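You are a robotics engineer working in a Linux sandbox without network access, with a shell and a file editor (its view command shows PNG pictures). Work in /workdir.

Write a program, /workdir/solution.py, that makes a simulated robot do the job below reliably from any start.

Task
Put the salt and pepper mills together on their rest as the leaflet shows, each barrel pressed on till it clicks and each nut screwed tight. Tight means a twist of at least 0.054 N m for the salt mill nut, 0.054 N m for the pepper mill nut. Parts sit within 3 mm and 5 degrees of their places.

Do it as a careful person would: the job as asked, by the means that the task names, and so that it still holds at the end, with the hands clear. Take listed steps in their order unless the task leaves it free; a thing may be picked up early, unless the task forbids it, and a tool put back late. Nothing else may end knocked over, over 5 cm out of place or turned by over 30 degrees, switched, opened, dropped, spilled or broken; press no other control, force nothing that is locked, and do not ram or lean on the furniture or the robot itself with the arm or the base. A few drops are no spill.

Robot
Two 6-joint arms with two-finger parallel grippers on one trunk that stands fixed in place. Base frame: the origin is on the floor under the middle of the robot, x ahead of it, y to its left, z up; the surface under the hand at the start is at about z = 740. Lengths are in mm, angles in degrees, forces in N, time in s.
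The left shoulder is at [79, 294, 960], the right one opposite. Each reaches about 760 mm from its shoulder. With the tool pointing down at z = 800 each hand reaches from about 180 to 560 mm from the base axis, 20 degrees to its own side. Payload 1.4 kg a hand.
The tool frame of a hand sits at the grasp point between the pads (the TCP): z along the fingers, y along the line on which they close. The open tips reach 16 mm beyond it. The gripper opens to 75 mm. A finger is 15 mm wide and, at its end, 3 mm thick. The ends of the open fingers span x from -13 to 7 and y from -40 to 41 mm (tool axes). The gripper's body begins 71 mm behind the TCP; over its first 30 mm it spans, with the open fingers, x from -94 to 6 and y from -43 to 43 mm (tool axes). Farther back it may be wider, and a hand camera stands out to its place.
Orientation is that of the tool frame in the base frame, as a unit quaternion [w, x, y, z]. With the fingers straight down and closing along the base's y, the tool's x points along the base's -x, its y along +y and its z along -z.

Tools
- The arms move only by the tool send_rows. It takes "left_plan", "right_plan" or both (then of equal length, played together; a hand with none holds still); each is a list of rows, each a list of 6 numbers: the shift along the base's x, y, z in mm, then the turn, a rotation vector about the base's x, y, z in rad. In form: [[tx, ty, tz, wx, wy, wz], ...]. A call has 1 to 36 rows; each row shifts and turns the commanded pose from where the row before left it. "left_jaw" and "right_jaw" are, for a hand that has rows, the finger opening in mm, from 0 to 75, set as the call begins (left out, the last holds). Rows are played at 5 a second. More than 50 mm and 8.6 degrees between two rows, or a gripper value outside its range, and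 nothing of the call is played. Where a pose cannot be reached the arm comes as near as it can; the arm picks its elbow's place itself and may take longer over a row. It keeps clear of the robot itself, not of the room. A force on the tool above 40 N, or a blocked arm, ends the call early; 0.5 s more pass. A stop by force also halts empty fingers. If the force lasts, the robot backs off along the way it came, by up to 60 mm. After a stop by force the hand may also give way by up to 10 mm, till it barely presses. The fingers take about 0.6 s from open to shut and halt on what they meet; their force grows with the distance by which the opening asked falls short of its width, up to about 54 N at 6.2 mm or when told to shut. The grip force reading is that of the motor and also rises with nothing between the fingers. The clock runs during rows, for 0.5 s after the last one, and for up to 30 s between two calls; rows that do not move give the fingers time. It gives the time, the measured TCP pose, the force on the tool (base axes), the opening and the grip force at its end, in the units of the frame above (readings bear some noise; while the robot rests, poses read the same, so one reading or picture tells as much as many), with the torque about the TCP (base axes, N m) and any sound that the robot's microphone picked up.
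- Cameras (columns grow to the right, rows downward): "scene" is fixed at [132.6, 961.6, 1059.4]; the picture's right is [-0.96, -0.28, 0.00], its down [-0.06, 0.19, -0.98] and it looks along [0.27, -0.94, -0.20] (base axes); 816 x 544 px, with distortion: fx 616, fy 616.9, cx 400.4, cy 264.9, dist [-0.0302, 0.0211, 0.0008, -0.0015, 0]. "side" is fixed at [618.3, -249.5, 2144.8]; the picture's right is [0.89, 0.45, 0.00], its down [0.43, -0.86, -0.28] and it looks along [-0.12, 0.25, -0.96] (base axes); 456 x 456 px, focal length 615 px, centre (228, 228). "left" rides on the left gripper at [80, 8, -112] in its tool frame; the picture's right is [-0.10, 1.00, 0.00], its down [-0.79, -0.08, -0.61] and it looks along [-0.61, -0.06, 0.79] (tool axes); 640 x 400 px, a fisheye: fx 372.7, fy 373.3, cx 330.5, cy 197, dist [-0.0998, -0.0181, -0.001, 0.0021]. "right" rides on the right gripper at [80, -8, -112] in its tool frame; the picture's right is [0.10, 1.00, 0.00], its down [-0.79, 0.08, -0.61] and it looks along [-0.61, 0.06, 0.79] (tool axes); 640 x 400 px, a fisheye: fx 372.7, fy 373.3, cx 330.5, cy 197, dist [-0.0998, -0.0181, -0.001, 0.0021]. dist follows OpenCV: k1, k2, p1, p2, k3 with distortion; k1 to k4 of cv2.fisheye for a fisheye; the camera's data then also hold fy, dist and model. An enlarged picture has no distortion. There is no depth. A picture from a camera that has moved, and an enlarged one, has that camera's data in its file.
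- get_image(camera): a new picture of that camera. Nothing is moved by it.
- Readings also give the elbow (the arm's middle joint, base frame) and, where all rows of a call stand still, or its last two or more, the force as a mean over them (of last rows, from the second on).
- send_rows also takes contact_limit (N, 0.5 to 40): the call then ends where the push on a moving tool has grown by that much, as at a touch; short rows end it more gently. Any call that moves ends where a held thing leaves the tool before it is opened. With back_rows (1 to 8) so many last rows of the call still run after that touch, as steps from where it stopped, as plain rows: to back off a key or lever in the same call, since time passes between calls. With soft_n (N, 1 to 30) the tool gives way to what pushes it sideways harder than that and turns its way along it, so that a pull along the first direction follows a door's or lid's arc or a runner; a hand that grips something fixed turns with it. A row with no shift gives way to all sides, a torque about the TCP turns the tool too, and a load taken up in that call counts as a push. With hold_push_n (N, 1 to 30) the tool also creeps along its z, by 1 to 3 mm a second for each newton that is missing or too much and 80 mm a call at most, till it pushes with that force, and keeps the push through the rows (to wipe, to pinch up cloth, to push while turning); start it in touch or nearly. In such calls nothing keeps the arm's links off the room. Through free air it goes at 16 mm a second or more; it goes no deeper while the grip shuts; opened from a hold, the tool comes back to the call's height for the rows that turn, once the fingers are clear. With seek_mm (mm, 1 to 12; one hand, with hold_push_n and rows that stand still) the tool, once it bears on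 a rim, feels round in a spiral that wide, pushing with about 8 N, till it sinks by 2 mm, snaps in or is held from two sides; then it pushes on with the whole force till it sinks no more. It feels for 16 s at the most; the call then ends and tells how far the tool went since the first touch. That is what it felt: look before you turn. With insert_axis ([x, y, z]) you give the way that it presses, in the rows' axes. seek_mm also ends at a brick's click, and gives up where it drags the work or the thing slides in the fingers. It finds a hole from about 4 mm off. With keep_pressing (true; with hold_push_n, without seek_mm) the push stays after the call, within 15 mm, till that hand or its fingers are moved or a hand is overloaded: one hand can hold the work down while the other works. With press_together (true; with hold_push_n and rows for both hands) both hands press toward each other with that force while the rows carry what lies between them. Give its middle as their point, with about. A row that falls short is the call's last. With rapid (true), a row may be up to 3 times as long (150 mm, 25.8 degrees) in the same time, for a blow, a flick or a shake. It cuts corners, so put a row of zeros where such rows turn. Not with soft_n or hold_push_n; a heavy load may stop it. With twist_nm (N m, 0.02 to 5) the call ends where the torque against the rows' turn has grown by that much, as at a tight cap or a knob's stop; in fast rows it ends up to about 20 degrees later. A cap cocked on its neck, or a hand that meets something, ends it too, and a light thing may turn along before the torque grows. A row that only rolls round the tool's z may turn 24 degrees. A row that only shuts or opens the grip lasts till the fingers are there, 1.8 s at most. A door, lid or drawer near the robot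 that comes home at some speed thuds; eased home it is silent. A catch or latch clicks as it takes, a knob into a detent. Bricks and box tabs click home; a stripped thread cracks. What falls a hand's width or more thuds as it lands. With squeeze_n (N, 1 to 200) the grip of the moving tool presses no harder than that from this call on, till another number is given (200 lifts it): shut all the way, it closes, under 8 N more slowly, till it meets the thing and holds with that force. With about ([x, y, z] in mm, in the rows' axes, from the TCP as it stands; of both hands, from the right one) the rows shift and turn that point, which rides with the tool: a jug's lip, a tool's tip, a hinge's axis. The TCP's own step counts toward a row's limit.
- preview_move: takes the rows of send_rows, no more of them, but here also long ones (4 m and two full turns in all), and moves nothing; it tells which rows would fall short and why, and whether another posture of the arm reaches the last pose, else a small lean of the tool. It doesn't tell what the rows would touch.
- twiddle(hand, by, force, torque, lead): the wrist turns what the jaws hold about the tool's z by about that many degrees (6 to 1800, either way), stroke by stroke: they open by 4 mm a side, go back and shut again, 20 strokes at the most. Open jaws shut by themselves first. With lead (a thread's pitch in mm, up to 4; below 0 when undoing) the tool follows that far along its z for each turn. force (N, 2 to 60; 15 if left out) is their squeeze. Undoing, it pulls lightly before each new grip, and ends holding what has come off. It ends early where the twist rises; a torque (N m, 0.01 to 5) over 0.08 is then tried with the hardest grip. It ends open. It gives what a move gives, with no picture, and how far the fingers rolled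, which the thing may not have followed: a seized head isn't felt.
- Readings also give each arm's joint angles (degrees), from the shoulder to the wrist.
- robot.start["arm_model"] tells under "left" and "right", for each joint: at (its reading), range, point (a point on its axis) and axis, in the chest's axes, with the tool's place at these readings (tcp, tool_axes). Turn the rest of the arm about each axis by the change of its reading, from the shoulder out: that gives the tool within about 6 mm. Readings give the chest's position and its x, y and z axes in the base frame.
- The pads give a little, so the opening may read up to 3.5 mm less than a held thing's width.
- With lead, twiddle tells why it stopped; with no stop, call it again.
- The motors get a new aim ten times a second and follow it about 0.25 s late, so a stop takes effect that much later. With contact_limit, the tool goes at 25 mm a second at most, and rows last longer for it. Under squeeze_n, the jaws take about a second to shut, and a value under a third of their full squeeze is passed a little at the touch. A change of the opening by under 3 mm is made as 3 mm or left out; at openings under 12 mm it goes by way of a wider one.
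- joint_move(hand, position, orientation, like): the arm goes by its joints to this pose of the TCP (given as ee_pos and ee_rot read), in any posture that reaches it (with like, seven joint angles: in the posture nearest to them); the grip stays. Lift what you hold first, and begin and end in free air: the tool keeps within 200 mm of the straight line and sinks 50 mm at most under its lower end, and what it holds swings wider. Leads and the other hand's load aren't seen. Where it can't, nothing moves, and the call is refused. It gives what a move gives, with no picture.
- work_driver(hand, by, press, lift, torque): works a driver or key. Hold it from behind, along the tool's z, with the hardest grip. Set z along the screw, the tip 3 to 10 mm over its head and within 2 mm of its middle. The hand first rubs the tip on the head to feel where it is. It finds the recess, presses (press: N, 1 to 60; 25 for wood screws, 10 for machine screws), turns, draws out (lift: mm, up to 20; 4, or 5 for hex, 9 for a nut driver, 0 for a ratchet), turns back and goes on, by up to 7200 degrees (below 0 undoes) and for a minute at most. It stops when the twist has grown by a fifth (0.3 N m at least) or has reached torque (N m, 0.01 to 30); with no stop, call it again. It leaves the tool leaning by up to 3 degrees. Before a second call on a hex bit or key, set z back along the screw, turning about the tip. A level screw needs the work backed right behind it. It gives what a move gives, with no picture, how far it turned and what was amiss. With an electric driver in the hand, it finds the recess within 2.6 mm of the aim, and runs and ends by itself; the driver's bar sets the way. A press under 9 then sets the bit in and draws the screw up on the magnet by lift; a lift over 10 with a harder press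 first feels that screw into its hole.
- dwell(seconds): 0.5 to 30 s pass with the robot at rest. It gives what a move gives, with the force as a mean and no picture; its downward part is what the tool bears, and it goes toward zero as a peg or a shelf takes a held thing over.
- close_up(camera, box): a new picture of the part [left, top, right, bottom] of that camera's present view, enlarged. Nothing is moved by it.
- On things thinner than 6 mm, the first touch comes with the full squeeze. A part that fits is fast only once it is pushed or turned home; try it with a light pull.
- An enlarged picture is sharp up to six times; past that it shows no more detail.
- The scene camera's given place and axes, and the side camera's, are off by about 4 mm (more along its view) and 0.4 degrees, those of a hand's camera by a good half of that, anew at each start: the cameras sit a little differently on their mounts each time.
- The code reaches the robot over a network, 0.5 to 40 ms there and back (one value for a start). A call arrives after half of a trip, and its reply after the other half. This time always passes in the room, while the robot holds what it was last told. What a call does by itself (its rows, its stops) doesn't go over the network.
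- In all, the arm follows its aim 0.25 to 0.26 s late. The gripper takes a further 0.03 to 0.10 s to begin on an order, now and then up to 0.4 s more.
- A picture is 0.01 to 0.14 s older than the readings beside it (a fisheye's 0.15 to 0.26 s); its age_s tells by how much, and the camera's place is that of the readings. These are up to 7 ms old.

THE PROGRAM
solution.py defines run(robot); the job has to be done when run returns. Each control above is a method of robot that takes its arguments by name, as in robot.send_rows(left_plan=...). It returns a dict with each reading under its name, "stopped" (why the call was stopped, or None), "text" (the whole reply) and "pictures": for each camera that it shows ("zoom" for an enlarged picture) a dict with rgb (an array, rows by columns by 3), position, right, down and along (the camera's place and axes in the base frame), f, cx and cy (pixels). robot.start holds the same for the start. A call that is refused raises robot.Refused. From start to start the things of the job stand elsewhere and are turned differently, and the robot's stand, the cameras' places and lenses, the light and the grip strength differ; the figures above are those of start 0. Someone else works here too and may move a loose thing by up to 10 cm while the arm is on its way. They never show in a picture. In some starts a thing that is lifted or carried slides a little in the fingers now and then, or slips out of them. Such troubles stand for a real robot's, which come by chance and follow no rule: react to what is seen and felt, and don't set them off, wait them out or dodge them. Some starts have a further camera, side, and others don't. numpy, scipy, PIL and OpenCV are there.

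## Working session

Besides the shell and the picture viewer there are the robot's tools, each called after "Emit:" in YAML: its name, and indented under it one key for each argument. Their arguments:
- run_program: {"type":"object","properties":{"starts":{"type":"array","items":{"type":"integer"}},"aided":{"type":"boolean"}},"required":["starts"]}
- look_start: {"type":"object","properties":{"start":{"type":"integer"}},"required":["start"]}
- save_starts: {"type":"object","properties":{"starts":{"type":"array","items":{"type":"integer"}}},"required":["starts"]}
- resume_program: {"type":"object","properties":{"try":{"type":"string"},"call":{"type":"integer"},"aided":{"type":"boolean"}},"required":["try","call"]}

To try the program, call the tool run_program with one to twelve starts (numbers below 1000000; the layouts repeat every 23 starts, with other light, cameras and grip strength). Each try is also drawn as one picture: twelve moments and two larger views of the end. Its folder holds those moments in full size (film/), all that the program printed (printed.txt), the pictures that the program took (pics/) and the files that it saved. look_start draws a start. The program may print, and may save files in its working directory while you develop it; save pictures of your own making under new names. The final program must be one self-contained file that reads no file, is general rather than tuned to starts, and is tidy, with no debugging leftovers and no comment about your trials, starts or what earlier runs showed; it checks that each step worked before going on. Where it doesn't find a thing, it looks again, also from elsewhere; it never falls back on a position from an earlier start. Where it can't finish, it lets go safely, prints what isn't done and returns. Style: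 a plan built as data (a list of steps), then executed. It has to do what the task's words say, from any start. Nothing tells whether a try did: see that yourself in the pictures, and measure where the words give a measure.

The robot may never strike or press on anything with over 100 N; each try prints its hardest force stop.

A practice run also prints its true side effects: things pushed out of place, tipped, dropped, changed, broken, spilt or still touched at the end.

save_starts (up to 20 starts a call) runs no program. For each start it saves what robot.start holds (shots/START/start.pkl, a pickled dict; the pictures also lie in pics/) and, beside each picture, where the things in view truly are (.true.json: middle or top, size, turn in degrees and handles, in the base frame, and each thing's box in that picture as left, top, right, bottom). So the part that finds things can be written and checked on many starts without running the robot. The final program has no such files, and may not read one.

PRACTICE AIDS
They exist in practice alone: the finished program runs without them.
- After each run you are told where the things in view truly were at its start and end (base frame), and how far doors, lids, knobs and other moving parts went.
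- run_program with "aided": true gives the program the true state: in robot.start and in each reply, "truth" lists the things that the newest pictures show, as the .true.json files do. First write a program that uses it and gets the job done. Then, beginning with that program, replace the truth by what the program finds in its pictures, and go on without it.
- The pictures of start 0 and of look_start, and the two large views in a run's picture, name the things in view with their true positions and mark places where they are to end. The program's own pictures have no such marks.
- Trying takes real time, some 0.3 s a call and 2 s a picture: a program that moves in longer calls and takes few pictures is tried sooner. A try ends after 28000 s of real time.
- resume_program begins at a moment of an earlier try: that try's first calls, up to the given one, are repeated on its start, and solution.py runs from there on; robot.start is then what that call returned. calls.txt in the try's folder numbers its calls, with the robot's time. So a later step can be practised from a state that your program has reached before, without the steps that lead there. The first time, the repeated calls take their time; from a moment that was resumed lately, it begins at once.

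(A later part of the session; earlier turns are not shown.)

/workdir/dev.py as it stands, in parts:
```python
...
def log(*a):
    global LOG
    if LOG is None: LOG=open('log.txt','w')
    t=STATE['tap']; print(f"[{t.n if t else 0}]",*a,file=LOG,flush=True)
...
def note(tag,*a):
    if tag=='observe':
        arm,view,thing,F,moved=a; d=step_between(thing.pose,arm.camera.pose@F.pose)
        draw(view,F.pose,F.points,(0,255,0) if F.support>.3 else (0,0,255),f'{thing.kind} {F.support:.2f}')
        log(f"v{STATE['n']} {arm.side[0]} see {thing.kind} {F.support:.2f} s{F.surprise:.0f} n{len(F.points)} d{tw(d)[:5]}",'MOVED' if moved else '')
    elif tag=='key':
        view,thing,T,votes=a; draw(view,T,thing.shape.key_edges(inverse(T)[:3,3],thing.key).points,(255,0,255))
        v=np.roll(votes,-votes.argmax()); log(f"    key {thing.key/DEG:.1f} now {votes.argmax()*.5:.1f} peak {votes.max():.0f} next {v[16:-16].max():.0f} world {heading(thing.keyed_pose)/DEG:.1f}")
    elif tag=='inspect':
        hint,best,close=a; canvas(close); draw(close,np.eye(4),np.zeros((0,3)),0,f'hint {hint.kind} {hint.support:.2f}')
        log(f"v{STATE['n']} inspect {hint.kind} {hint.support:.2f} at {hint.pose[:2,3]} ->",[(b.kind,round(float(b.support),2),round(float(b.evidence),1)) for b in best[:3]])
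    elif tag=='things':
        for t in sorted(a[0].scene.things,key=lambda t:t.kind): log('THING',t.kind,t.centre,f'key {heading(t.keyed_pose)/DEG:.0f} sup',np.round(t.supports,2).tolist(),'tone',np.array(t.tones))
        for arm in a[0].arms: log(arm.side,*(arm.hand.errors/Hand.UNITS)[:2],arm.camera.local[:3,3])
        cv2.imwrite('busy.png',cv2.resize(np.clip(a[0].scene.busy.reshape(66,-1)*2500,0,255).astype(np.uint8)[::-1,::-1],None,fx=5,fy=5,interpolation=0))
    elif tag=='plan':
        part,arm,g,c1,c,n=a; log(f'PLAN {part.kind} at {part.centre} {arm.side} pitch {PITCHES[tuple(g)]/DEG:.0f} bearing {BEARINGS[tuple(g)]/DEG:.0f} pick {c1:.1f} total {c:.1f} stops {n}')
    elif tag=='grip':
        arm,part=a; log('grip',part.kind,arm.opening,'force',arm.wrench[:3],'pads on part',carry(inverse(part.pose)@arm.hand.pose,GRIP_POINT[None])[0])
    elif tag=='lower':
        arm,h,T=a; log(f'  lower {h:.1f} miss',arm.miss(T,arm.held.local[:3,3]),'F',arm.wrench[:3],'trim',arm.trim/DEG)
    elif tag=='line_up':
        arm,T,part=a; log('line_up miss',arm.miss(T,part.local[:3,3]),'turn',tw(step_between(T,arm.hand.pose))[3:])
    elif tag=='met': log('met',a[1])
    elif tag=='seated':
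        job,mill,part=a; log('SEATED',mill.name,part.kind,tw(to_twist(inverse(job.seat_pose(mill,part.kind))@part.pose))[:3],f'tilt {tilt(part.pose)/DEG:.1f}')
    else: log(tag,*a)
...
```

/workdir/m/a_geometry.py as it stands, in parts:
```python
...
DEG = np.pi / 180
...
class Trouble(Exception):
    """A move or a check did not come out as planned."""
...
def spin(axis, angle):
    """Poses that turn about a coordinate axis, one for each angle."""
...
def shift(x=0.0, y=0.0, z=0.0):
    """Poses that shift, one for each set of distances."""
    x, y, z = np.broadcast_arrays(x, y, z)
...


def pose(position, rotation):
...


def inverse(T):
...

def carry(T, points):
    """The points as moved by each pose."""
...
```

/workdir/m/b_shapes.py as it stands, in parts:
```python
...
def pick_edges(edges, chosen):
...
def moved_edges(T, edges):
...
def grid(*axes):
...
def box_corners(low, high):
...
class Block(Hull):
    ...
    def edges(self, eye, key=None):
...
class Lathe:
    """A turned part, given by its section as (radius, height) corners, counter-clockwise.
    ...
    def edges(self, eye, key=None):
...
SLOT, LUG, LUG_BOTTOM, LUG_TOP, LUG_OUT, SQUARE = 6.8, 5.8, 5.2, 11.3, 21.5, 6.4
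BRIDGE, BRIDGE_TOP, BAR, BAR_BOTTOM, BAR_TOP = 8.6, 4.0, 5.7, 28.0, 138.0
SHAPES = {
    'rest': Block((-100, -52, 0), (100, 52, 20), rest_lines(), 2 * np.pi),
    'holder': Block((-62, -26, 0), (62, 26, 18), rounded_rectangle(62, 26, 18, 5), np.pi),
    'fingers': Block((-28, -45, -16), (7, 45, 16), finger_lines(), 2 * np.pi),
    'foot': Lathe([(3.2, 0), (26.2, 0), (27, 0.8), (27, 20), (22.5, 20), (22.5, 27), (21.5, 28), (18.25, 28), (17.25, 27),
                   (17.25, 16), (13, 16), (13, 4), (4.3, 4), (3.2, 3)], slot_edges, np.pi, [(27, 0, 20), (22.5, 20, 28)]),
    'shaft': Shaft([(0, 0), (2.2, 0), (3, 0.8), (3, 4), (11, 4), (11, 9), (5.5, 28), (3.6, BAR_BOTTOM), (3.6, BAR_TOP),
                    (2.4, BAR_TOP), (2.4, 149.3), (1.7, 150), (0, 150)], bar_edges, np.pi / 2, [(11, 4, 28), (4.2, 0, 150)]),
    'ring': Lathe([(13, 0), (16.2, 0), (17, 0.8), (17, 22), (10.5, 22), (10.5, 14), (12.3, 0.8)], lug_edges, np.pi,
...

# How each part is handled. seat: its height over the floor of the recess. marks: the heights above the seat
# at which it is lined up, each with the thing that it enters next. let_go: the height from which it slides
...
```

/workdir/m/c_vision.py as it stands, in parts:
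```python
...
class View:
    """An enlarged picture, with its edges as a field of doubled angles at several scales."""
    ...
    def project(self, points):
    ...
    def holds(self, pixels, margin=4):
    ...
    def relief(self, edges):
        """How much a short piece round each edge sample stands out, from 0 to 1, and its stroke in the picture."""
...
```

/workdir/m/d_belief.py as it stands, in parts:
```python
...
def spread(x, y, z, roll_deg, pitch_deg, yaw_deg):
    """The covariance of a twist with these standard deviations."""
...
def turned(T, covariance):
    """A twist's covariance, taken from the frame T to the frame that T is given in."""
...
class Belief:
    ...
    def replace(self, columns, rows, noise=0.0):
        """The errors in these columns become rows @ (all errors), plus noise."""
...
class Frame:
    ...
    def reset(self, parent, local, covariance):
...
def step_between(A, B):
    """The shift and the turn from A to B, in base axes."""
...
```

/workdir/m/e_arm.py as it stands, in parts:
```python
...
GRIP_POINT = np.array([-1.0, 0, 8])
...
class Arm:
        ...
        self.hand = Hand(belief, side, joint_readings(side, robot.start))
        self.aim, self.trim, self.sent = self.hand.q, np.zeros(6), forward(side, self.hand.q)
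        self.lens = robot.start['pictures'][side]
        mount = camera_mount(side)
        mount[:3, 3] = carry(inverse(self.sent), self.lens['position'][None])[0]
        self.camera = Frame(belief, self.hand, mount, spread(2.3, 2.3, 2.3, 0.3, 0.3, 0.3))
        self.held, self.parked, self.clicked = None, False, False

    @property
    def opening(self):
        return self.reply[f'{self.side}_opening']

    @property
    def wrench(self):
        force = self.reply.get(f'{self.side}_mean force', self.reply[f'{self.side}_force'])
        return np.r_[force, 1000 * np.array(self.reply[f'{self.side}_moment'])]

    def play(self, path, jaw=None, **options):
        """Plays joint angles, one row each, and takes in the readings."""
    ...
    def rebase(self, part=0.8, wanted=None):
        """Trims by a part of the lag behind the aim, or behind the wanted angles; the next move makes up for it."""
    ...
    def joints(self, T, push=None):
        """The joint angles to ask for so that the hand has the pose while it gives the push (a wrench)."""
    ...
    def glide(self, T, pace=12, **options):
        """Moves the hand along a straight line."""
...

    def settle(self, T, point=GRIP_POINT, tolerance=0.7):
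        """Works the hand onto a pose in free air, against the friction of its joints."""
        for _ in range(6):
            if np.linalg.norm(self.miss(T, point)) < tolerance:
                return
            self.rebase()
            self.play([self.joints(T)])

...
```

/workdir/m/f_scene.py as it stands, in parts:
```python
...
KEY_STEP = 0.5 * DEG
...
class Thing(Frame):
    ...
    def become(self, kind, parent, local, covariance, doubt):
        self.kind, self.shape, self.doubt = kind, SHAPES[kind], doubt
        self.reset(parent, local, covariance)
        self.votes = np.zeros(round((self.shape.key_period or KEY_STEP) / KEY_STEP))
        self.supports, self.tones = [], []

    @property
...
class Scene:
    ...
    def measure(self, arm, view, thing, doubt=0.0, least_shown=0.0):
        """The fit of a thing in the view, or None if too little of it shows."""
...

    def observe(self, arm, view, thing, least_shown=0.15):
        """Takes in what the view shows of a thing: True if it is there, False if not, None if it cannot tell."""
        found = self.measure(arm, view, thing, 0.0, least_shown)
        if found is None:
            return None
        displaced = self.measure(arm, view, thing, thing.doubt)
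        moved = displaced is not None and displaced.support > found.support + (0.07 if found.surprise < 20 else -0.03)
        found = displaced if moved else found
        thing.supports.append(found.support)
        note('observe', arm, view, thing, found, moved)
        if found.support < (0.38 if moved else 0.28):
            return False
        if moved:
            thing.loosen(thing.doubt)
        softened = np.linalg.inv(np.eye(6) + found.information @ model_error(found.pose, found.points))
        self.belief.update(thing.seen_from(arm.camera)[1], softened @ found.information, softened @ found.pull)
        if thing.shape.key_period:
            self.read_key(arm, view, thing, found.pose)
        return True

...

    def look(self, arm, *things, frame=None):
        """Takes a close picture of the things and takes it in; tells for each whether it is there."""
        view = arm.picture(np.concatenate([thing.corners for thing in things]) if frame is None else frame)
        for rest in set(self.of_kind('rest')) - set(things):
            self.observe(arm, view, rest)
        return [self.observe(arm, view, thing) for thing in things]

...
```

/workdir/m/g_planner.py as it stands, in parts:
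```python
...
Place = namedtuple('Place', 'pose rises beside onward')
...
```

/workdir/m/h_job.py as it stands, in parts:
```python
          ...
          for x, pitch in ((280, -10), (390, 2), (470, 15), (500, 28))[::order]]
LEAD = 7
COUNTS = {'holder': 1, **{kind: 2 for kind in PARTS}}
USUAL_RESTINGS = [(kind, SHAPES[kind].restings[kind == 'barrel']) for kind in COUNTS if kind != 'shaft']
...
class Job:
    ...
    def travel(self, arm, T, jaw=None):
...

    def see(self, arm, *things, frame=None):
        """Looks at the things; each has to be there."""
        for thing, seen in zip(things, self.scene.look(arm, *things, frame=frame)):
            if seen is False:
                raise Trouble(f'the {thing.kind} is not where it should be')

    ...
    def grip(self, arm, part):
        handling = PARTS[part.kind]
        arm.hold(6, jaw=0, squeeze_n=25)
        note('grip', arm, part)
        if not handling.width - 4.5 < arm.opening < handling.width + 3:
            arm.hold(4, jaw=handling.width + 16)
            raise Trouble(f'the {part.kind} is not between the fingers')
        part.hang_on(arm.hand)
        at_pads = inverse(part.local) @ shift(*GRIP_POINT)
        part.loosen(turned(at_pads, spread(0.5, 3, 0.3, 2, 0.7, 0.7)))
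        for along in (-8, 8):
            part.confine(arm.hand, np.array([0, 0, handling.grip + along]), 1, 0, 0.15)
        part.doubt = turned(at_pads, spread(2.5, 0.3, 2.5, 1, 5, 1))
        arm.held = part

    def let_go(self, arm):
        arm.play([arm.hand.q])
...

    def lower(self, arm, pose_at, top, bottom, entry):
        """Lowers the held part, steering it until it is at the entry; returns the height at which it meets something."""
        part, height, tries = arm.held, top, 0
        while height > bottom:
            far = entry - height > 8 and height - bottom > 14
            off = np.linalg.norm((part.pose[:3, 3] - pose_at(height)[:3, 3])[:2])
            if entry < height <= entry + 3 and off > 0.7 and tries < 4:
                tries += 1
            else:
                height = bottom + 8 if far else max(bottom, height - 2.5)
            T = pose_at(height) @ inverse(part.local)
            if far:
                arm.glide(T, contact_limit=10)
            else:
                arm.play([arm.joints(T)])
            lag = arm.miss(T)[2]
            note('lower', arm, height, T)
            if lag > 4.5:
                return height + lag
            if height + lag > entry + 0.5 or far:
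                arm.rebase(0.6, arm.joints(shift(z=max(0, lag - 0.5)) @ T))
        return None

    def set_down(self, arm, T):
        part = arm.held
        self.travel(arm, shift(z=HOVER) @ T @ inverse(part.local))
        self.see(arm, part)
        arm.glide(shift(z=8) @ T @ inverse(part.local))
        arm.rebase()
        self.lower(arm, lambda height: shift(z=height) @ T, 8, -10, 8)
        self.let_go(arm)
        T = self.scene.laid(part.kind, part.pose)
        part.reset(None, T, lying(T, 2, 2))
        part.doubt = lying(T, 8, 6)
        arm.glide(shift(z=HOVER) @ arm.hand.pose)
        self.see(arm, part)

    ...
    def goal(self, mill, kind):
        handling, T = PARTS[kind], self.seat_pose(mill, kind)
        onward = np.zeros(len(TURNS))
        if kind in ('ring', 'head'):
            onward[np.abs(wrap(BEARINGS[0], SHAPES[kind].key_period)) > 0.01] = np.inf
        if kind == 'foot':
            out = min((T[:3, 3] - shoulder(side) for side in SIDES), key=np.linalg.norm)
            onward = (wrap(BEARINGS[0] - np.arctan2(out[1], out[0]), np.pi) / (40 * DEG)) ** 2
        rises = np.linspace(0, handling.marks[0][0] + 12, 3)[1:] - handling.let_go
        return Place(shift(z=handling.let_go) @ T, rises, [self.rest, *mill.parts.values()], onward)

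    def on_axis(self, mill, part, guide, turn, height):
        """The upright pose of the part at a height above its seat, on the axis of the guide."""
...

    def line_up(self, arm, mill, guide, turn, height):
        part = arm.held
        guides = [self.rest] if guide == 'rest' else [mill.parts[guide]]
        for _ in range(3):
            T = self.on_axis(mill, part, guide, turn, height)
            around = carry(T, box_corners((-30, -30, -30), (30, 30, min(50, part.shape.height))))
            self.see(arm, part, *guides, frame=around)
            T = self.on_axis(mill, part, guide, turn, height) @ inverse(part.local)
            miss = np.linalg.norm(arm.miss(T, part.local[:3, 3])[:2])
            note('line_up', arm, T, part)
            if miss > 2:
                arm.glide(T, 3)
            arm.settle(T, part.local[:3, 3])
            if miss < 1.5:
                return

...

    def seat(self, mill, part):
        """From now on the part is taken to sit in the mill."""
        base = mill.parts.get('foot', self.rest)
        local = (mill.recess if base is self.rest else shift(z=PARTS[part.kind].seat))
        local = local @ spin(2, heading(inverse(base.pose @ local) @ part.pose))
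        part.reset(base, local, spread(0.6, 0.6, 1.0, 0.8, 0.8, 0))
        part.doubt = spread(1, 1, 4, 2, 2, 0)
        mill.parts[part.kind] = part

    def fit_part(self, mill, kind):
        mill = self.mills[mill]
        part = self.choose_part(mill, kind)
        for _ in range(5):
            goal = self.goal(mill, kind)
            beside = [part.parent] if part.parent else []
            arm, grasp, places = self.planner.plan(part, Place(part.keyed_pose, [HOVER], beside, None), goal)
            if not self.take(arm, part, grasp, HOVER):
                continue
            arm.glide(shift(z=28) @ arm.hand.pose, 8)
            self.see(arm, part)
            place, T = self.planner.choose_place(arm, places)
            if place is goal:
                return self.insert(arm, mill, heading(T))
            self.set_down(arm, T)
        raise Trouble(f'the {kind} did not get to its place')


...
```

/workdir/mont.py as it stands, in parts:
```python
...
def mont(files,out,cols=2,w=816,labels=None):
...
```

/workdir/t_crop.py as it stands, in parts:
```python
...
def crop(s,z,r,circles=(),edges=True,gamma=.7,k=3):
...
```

View /workdir/pics/a.png

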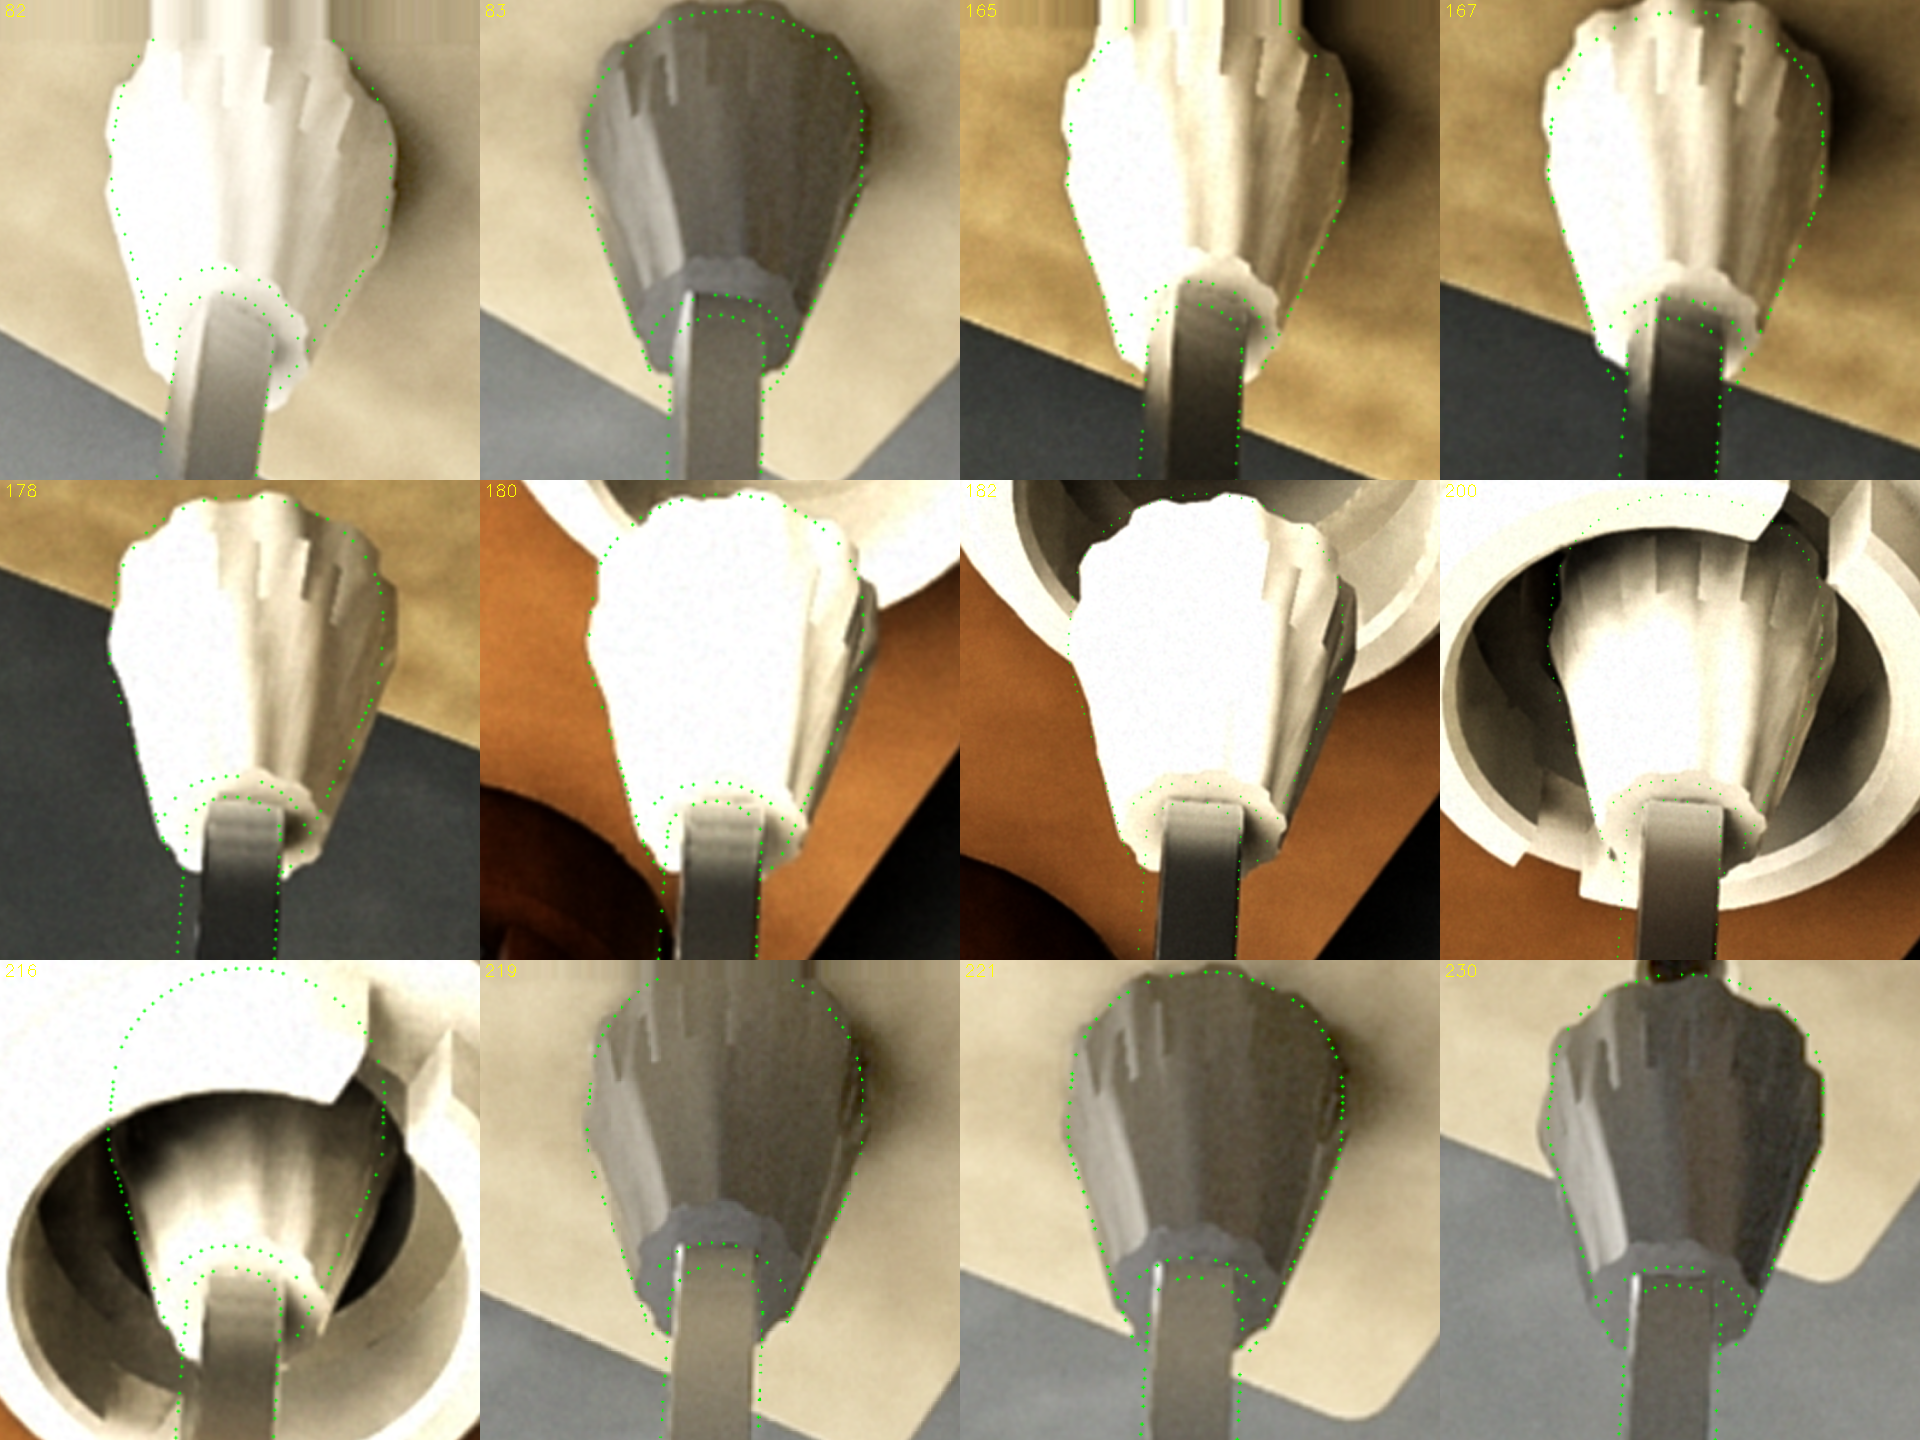

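```bash
cd /workdir; OMP_NUM_THREADS=1 python3 t_obs.py 017_start10 017_start0 016_start0 >/dev/null; cat > t_burr.py <<'EOF'
from t_crop import *
import b_shapes as B
from d_belief import spread
sel=[s for s in S if s['kind']=='shaft' and s['f']/s['T'][2,3]>3 and not s['held'] and s['world'][0,3]>500]
for s in sel: s['view']=View(dict(rgb=cv2.imread(s['file'])[...,::-1],f=s['f'],cx=s['cx'],cy=s['cy'])); s['T']=s['T']@shift(z=753-s['world'][2,3])
print(len(sel),[round(s['world'][2,3],1) for s in sel])
def shape(p):
    r0,z0,z1,r1,z2=p
    return Lathe([(0,0),(3,0),(3,z0),(r0,z0),(r0,z1),(r1,z2),(3.2,z2),(3.2,138),(0,138)])
def score(p):
    sh=shape(p); tot=0
    for s in sel:
        e=sh.edges(inverse(s['T'])[:3,3]); e=pick_edges(e,(np.hypot(*e.points[:,:2].T)>4)&s['view'].holds(s['view'].project(carry(s['T'],e.points))))
        Ts=s['T']@shift(*grid([-.3,0,.3],[-.3,0,.3]).T)
        tot+=s['view'].relief(moved_edges(Ts,e))[0].mean(1).max()
    return tot/len(sel)
p=np.array([11.4,4,9,6.2,25.5])
for it in range(3):
    for i in range(5):
        ds=np.arange(-5,6)*[.15,.4,.6,.15,.4][i]; r=[score(p+np.eye(5)[i]*d) for d in ds]; p[i]+=ds[np.argmax(gaussian_filter1d(r,1))]
        if it==2: print(p.round(2),np.round(np.array(r)*100).astype(int))
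SHAPES['shaft']=shape(p)
mont([crop(s,16,19,gamma=.8) for s in sel[:8]],'pics/a.png',4,400,[s['call'] for s in sel])
EOF
OMP_NUM_THREADS=1 python3 t_burr.py
```

```text
10 [np.float64(753.7), np.float64(752.3), np.float64(752.9), np.float64(752.6), np.float64(753.0), np.float64(753.4), np.float64(752.9), np.float64(752.7), np.float64(752.3), np.float64(753.8)]
[11.4   3.2   7.8   6.35 25.5 ] [49 52 54 56 59 59 58 56 54 52 49]
[11.4   3.2   7.8   6.35 25.5 ] [55 56 57 58 58 59 59 58 57 55 53]
[11.4   3.2   7.8   6.35 25.5 ] [55 56 57 58 58 59 58 58 57 55 53]
[11.4   3.2   7.8   6.35 25.5 ] [52 54 55 57 58 59 59 57 56 53 51]
[11.4   3.2   7.8   6.35 25.5 ] [50 52 54 56 58 59 59 58 56 55 53]
```

View /workdir/pics/a.png

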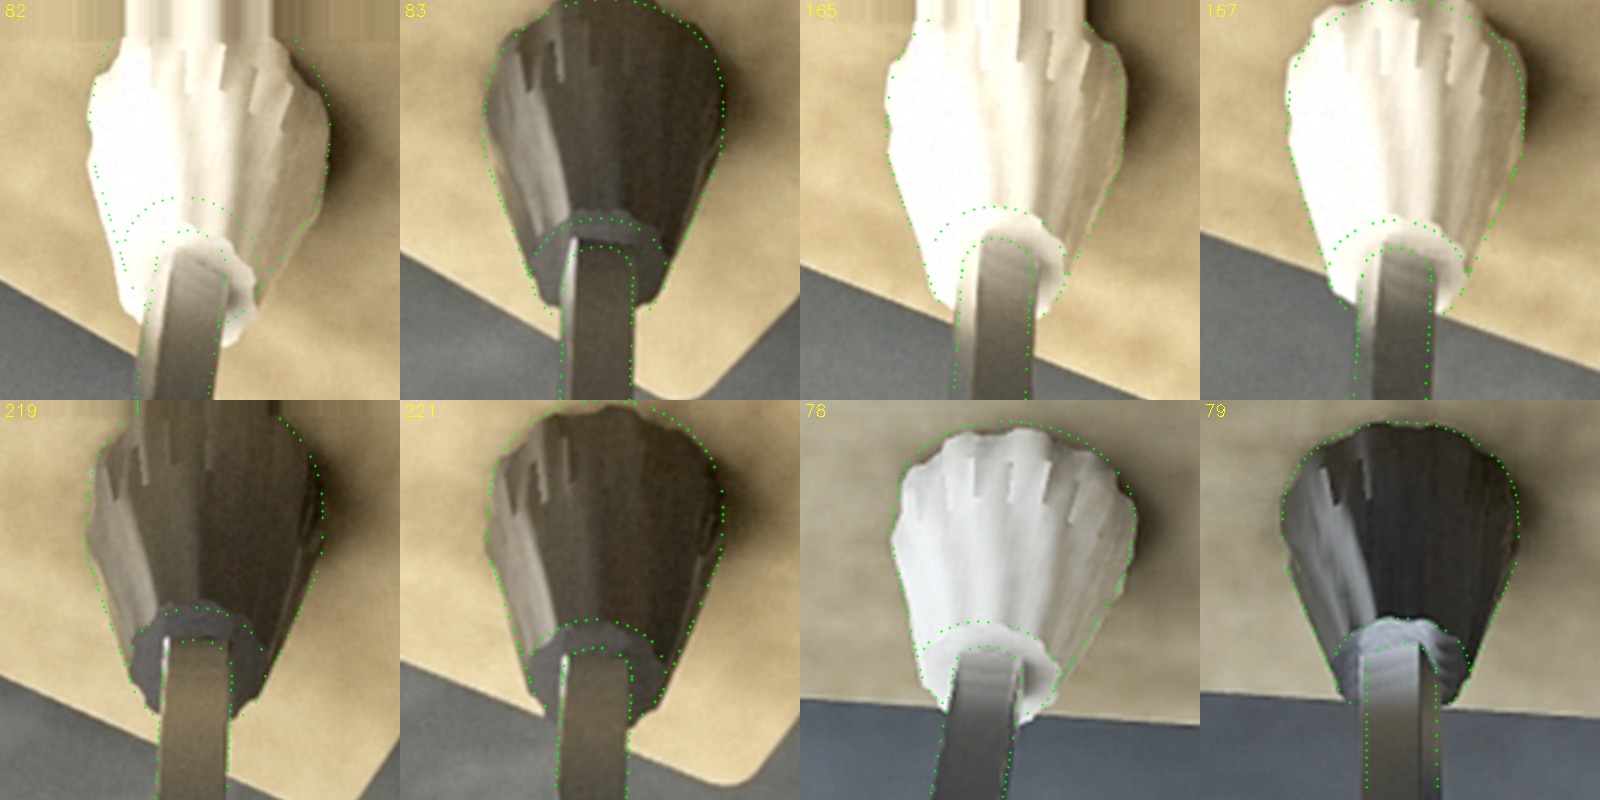

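```bash
cd /workdir; python3 - <<'EOF'
p='m/b_shapes.py'; s=open(p).read()
s=s.replace("5.7, 28.0, 138.0","5.85, 25.5, 138.0")
s=s.replace("(3, 4), (11, 4), (11, 9), (5.5, 28), (3.6, BAR_BOTTOM)","(3, 3.6), (11.4, 3.6), (11.4, 8), (6.35, BAR_BOTTOM), (3.6, BAR_BOTTOM)")
s=s.replace("[(11, 4, 28), (4.2, 0, 150)]","[(11.4, 4, 26), (4.2, 0, 150)]")
a=s.index('# How each part is handled.')
s=s[:a]+'''# How each part is handled. seat: its height over the floor of the recess. entries: the heights above the seat
# at which it enters another thing. slides: the height from which it slides home by itself. grip: the height
# on the part at which it is taken. width: its width there.
Handling = namedtuple('Handling', 'seat entries slides grip width')
PARTS = {
    'foot': Handling(0, [(7, 'rest')], 3, 17.5, 54),
    'shaft': Handling(0.7, [(12, 'foot')], 2.5, 72, 6),
    'ring': Handling(16, [(135, 'shaft'), (12, 'foot')], 4.3, 20.5, 34),
    'sleeve': Handling(26.2, [(125, 'shaft')], 14, 15, 15),
    'barrel': Handling(20, [(131, 'shaft'), (8, 'foot')], 5.5, 46, 46),
    'collar': Handling(97, [(54, 'shaft'), (7, 'barrel')], 3.5, 20, 24),
    'head': Handling(107, [(44, 'shaft')], 5, 14, 52),
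    'nut': Handling(143, [(8, 'shaft')], 7, 12, 19.6),
}
HOVER = 40
'''
open(p,'w').write(s)

p='m/f_scene.py'; s=open(p).read()
s=s.replace("        self.supports, self.tones = [], []\n","        self.supports, self.tones, self.key_felt = [], [], False\n")
s=s.replace('''    @property
    def keyed_pose(self):''','''    def feel_key(self, direction):
        """Takes in that a flat of the thing faces in this direction."""
        x, y, _ = direction @ self.pose[:3, :3]
        self.votes = 1.0 * (np.arange(len(self.votes)) == round(np.arctan2(y, x) / KEY_STEP) % len(self.votes))
        self.key_felt = True

    @property
    def keyed_pose(self):''')
s=s.replace("        if thing.shape.key_period:\n","        if thing.shape.key_period and not thing.key_felt:\n")
s=s.replace("    def observe(self, arm, view, thing, least_shown=0.15):","    def observe(self, arm, view, thing, least_shown=0.15, steady=False):")
s=s.replace("        displaced = self.measure(arm, view, thing, thing.doubt)\n","        displaced = None if steady else self.measure(arm, view, thing, thing.doubt)\n")
s=s.replace("def look(self, arm, *things, frame=None):","def look(self, arm, *things, frame=None, steady=False):")
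s=s.replace("return [self.observe(arm, view, thing) for thing in things]","return [self.observe(arm, view, thing, steady=steady and thing is arm.held) for thing in things]")
open(p,'w').write(s)

p='m/e_arm.py'; s=open(p).read()
s=s.replace("def settle(self, T, point=GRIP_POINT, tolerance=0.7):","def settle(self, T, point=GRIP_POINT, tolerance=1.1):")
s=s.replace("for _ in range(6):\n            if np.linalg.norm(self.miss","for _ in range(5):\n            if np.linalg.norm(self.miss")
open(p,'w').write(s)

p='m/h_job.py'; s=open(p).read()
s=s.replace("LEAD = 7\n","LOOK_ABOVE = 22\nTOUCH = 4.2\n")
s=s.replace('''    def see(self, arm, *things, frame=None):''','''    def see(self, arm, *things, **options):''').replace("self.scene.look(arm, *things, frame=frame)","self.scene.look(arm, *things, **options)")
s=s.replace('''        part.doubt = turned(at_pads, spread(2.5, 0.3, 2.5, 1, 5, 1))
''','''        part.doubt = turned(at_pads, spread(2.5, 0.3, 2.5, 1, 5, 1))
        if part.kind == 'shaft' and arm.opening < 6.8:
            part.feel_key(arm.hand.pose[:3, 1])
''')
s=s.replace("squeeze_n=25","squeeze_n=32")
a=s.index('    def lower('); b=s.index('    def set_down(')
s=s[:a]+'''    def lower(self, arm, pose_at, entry, bottom):
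        """Lowers the held part, steering it until it is at the entry; True if it meets something above the bottom.

        pose_at(height) is the part's way. It is counted in heights above the place where the part belongs.
        """
        part, pauses = arm.held, 0
        height = asked = self.height(part, pose_at)
        while height > bottom and asked > bottom - 14:
            off = np.linalg.norm((part.pose[:3, 3] - pose_at(height)[:3, 3])[:2])
            far = entry - height > 16 and asked - max(bottom, 0) > 20
            if entry + 0.5 < height < entry + 4 and off > 1.1 and pauses < 4:
                pauses += 1
            else:
                asked = max(bottom, 0) + 10 if far else asked - (2.5 if height < entry + 9 else 5)
            if far:
                arm.glide(pose_at(asked) @ inverse(part.local), contact_limit=9)
            else:
                arm.play([arm.joints(pose_at(asked) @ inverse(part.local))])
            height = self.height(part, pose_at)
            note('lower', arm, asked, pose_at(asked) @ inverse(part.local))
            if arm.wrench[2] > TOUCH and height - asked > 2:
                return True
            if height > entry + 0.5 or far:
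                arm.rebase(0.6, arm.joints(pose_at(height) @ inverse(part.local)))
        return False

    @staticmethod
    def height(part, pose_at):
        return part.pose[2, 3] - pose_at(0)[2, 3]

    def wiggle(self, arm, pose_at, radius, twist):
        """Rubs the held part round on what it has met, turning it to and fro; True if it sinks."""
        part = arm.held
        start = self.height(part, pose_at)
        for size in (0.5, 1):
            turns = np.linspace(0, 4 * np.pi, 17)[1:]
            path = [shift(*(size * radius * np.array([np.cos(a), np.sin(a)]))) @ pose_at(start - 5) @ spin(2, size * twist * np.sin(a / 2))
                    for a in turns]
            arm.play([arm.joints(T @ inverse(part.local)) for T in [*path, pose_at(start - 5)]])
            note('wiggle', arm, start, self.height(part, pose_at))
            if self.height(part, pose_at) < start - 2:
                return True
        return False

'''+s[b:]
s=s.replace('''        arm.glide(shift(z=8) @ T @ inverse(part.local))
        arm.rebase()
        self.lower(arm, lambda height: shift(z=height) @ T, 8, -10, 8)
''','''        arm.glide(shift(z=12) @ T @ inverse(part.local))
        arm.rebase()
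        self.lower(arm, lambda height: shift(z=height) @ T, 5, -1)
''')
s=s.replace('''        rises = np.linspace(0, handling.marks[0][0] + 12, 3)[1:] - handling.let_go
        return Place(shift(z=handling.let_go) @ T, rises,''','''        rises = np.linspace(0, handling.entries[0][0] + LOOK_ABOVE - handling.slides, 3)[1:]
        return Place(shift(z=handling.slides) @ T, rises,''')
a=s.index('    def line_up('); b=s.index('    def seat(')
s=s[:a]+'''    def line_up(self, arm, mill, guide, turn, height, steady):
        """Brings the held part over the guide, by pictures that show both."""
        part = arm.held
        for _ in range(3):
            around = carry(part.pose, box_corners((-28, -28, -42), (28, 28, min(55, part.shape.height))))
            self.see(arm, part, self.rest if guide == 'rest' else mill.parts[guide], frame=around, steady=steady)
            T = self.on_axis(mill, part, guide, turn, height) @ inverse(part.local)
            note('line_up', arm, T, part)
            miss = step_between(T @ part.local, part.pose)
            if np.linalg.norm(miss[:2]) < 2.5 and np.linalg.norm(miss[3:]) < 3 * DEG:
                return
            arm.glide(T, 4)
            arm.rebase()

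    def insert(self, arm, mill, turn):
        part = arm.held
        entries, slides = PARTS[part.kind].entries, PARTS[part.kind].slides
        top = entries[0][0] + LOOK_ABOVE
        self.travel(arm, self.on_axis(mill, part, entries[0][1], turn, top + 6) @ inverse(part.local))
        for (entry, guide), (next_entry, next_guide) in itertools.pairwise([*entries, (None, None)]):
            first = guide == entries[0][1]
            self.line_up(arm, mill, guide, turn, top if first else entry + 9, not first)

            def pose_at(height):
                return self.on_axis(mill, part, guide, turn, height)

            bottom = next_entry + 11 if next_guide else slides - 2.5 if part.kind == 'sleeve' else -1
            while self.lower(arm, pose_at, entry, bottom) and self.height(part, pose_at) > slides:
                twist = {'ring': 6 * DEG, 'head': 16 * DEG}.get(part.kind, 0)
                if not self.wiggle(arm, pose_at, 3, twist):
                    raise Trouble(f'the {part.kind} is held up {self.height(part, pose_at):.0f} mm above its seat')
        note('met', arm, self.height(part, pose_at))
        self.let_go(arm)
        self.seat(mill, part)
        arm.glide(shift(z=22) @ arm.hand.pose)
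        self.see(arm, part)
        note('seated', self, mill, part)
        arm.glide(shift(z=top - 32) @ arm.hand.pose, 20)

'''+s[b:]
s=s.replace("part.reset(base, local, spread(0.6, 0.6, 1.0, 0.8, 0.8, 0))\n        part.doubt = spread(1, 1, 4, 2, 2, 0)",
 "play = 0.6 if base is self.rest else 0.3\n        part.reset(base, local, spread(play, play, 0.5, 0.4, 0.4, 0))\n        part.doubt = spread(play + 0.3, play + 0.3, 4, 2, 2, 0)")
open(p,'w').write(s)
p='dev.py'; s=open(p).read()
s=s.replace("    elif tag=='met':","    elif tag=='wiggle': log('  wiggle',f'{a[1]:.1f} -> {a[2]:.1f}',a[0].wrench[:3])\n    elif tag=='met':")
s=s.replace(",'trim',arm.trim/DEG)",")")
open(p,'w').write(s)
EOF
cat > lg.sh <<'EOF'
#!/bin/bash
# lg.sh run step [max lines]
sed -n "/===== $2 /,\$p" /workdir/runs/$1/log.txt | grep -v "^  File\|^    [a-z~^]\|^     *[~^]" | cut -c1-140 | grep -v "${4:-zzzz}" | head -${3:-100}
EOF
chmod +x lg.sh; python3 build.py x2.py 11
```

```text
1871 lines
```

Emit:
run_program:
  starts: [0,10]

```text
start 0: the program ran to its end; ended at 349 s after 286 calls; force stops 0; side effects: none; picture: runs/018_start0/film.png
truly, at the start (base frame, mm): mill rest middle [354.0, 15.0, 750.0], turned -165.0 degrees; salt mill foot middle [583.0, -258.0, 754.0], turned -120.0 degrees; salt mill shaft middle [590.0, -157.0, 828.0], turned -90.0 degrees; salt burr ring middle [470.0, 184.0, 751.0], turned 86.0 degrees; spacer sleeve middle [567.0, -7.0, 751.0], turned 97.0 degrees; guide collar middle [751.0, -186.0, 749.0], turned 84.0 degrees; salt mill head middle [519.0, 86.0, 758.0], turned 162.0 degrees; pepper mill foot middle [566.0, 411.0, 754.0], turned -169.0 degrees; pepper mill shaft middle [589.0, -93.0, 828.0], turned -65.0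 degrees; pepper burr ring middle [722.0, -90.0, 751.0], turned 174.0 degrees; spacer sleeve middle [620.0, 149.0, 751.0], turned -43.0 degrees; guide collar middle [600.0, 79.0, 749.0], turned -129.0 degrees; pepper mill head middle [248.0, 246.0, 758.0], turned 40.0 degrees; salt mill barrel middle [510.0, 293.0, 766.0], turned -31.0 degrees; salt mill nut middle [377.0, -98.0, 749.0], turned -57.0 degrees; pepper mill barrel middle [457.0, -206.0, 766.0], turned -91.0 degrees
truly, at the end (base frame, mm): mill rest middle [354.0, 15.0, 750.0], turned -165.0 degrees; salt mill foot middle [406.0, 19.0, 767.0], turned -40.0 degrees; salt mill shaft middle [406.0, 19.0, 829.0], turned -51.0 degrees; salt burr ring middle [406.0, 19.0, 780.0], turned -40.0 degrees; spacer sleeve middle [567.0, -7.0, 751.0], turned 97.0 degrees; guide collar middle [751.0, -186.0, 749.0], turned 84.0 degrees; salt mill head middle [519.0, 86.0, 758.0], turned 162.0 degrees; pepper mill foot middle [308.0, -8.0, 767.0], turned -129.0 degrees; pepper mill shaft middle [308.0, -8.0, 829.0], turned -42.0 degrees; pepper burr ring middle [722.0, -90.0, 751.0], turned 174.0 degrees; spacer sleeve middle [620.0, 149.0, 751.0], turned -43.0 degrees; guide collar middle [600.0, 79.0, 749.0], turned -129.0 degrees; pepper mill head middle [248.0, 246.0, 758.0], turned 40.0 degrees; salt mill barrel middle [510.0, 293.0, 766.0], turned -31.0 degrees; salt mill nut middle [377.0, -98.0, 749.0], turned -57.0 degrees; pepper mill barrel middle [457.0, -206.0, 766.0], turned -91.0 degrees
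FAIL 8 fit the pepper mill's ring Trouble('the ring is not where it should be')
{'send_rows': [194, 459.9999999999999], 'close_up': [92, 291.50000000000006]}

start 10: the program ran to its end; ended at 469 s after 407 calls; force stops 0; side effects: none; picture: runs/018_start10/film.png
truly, at the start (base frame, mm): mill rest middle [337.0, -176.0, 750.0], turned 26.0 degrees; salt mill foot middle [463.0, -462.0, 754.0], turned -66.0 degrees; salt mill shaft middle [560.0, -413.0, 828.0], turned -117.0 degrees; salt burr ring middle [518.0, 41.0, 751.0], turned 118.0 degrees; spacer sleeve middle [487.0, -309.0, 751.0], turned 134.0 degrees; guide collar middle [726.0, -389.0, 749.0], turned -156.0 degrees; salt mill head middle [338.0, -19.0, 758.0], turned 6.0 degrees; pepper mill foot middle [433.0, -21.0, 754.0], turned 83.0 degrees; pepper mill shaft middle [589.0, -356.0, 828.0], turned -92.0 degrees; pepper burr ring middle [617.0, -99.0, 751.0], turned 92.0 degrees; spacer sleeve middle [597.0, -526.0, 751.0], turned 38.0 degrees; guide collar middle [608.0, 72.0, 749.0], turned 81.0 degrees; pepper mill head middle [561.0, 156.0, 758.0], turned 153.0 degrees; salt mill barrel middle [384.0, 211.0, 766.0], turned -132.0 degrees; salt mill nut middle [379.0, -345.0, 749.0], turned -153.0 degrees; pepper mill barrel middle [523.0, -149.0, 766.0], turned 128.0 degrees
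truly, at the end (base frame, mm): mill rest middle [337.0, -176.0, 750.0], turned 26.0 degrees; salt mill foot middle [289.0, -189.0, 767.0], turned 20.0 degrees; salt mill shaft middle [289.0, -189.0, 829.0], turned -39.0 degrees; salt burr ring middle [289.0, -189.0, 780.0], turned -160.0 degrees; spacer sleeve middle [288.0, -189.0, 792.0], turned -64.0 degrees; guide collar middle [726.0, -389.0, 749.0], turned -156.0 degrees; salt mill head middle [338.0, -19.0, 758.0], turned 6.0 degrees; pepper mill foot middle [379.0, -145.0, 767.0], turned 30.0 degrees; pepper mill shaft middle [379.0, -144.0, 829.0], turned -41.0 degrees; pepper burr ring middle [379.0, -145.0, 780.0], turned 30.0 degrees; spacer sleeve middle [378.0, -144.0, 792.0], turned 126.0 degrees; guide collar middle [608.0, 72.0, 749.0], turned 81.0 degrees; pepper mill head middle [561.0, 156.0, 758.0], turned 153.0 degrees; salt mill barrel middle [384.0, 211.0, 766.0], turned -132.0 degrees; salt mill nut middle [379.0, -345.0, 749.0], turned -153.0 degrees; pepper mill barrel middle [523.0, -149.0, 766.0], turned 128.0 degrees
{'send_rows': [296, 630.3000000000004], 'close_up': [111, 307.8000000000002]}
```

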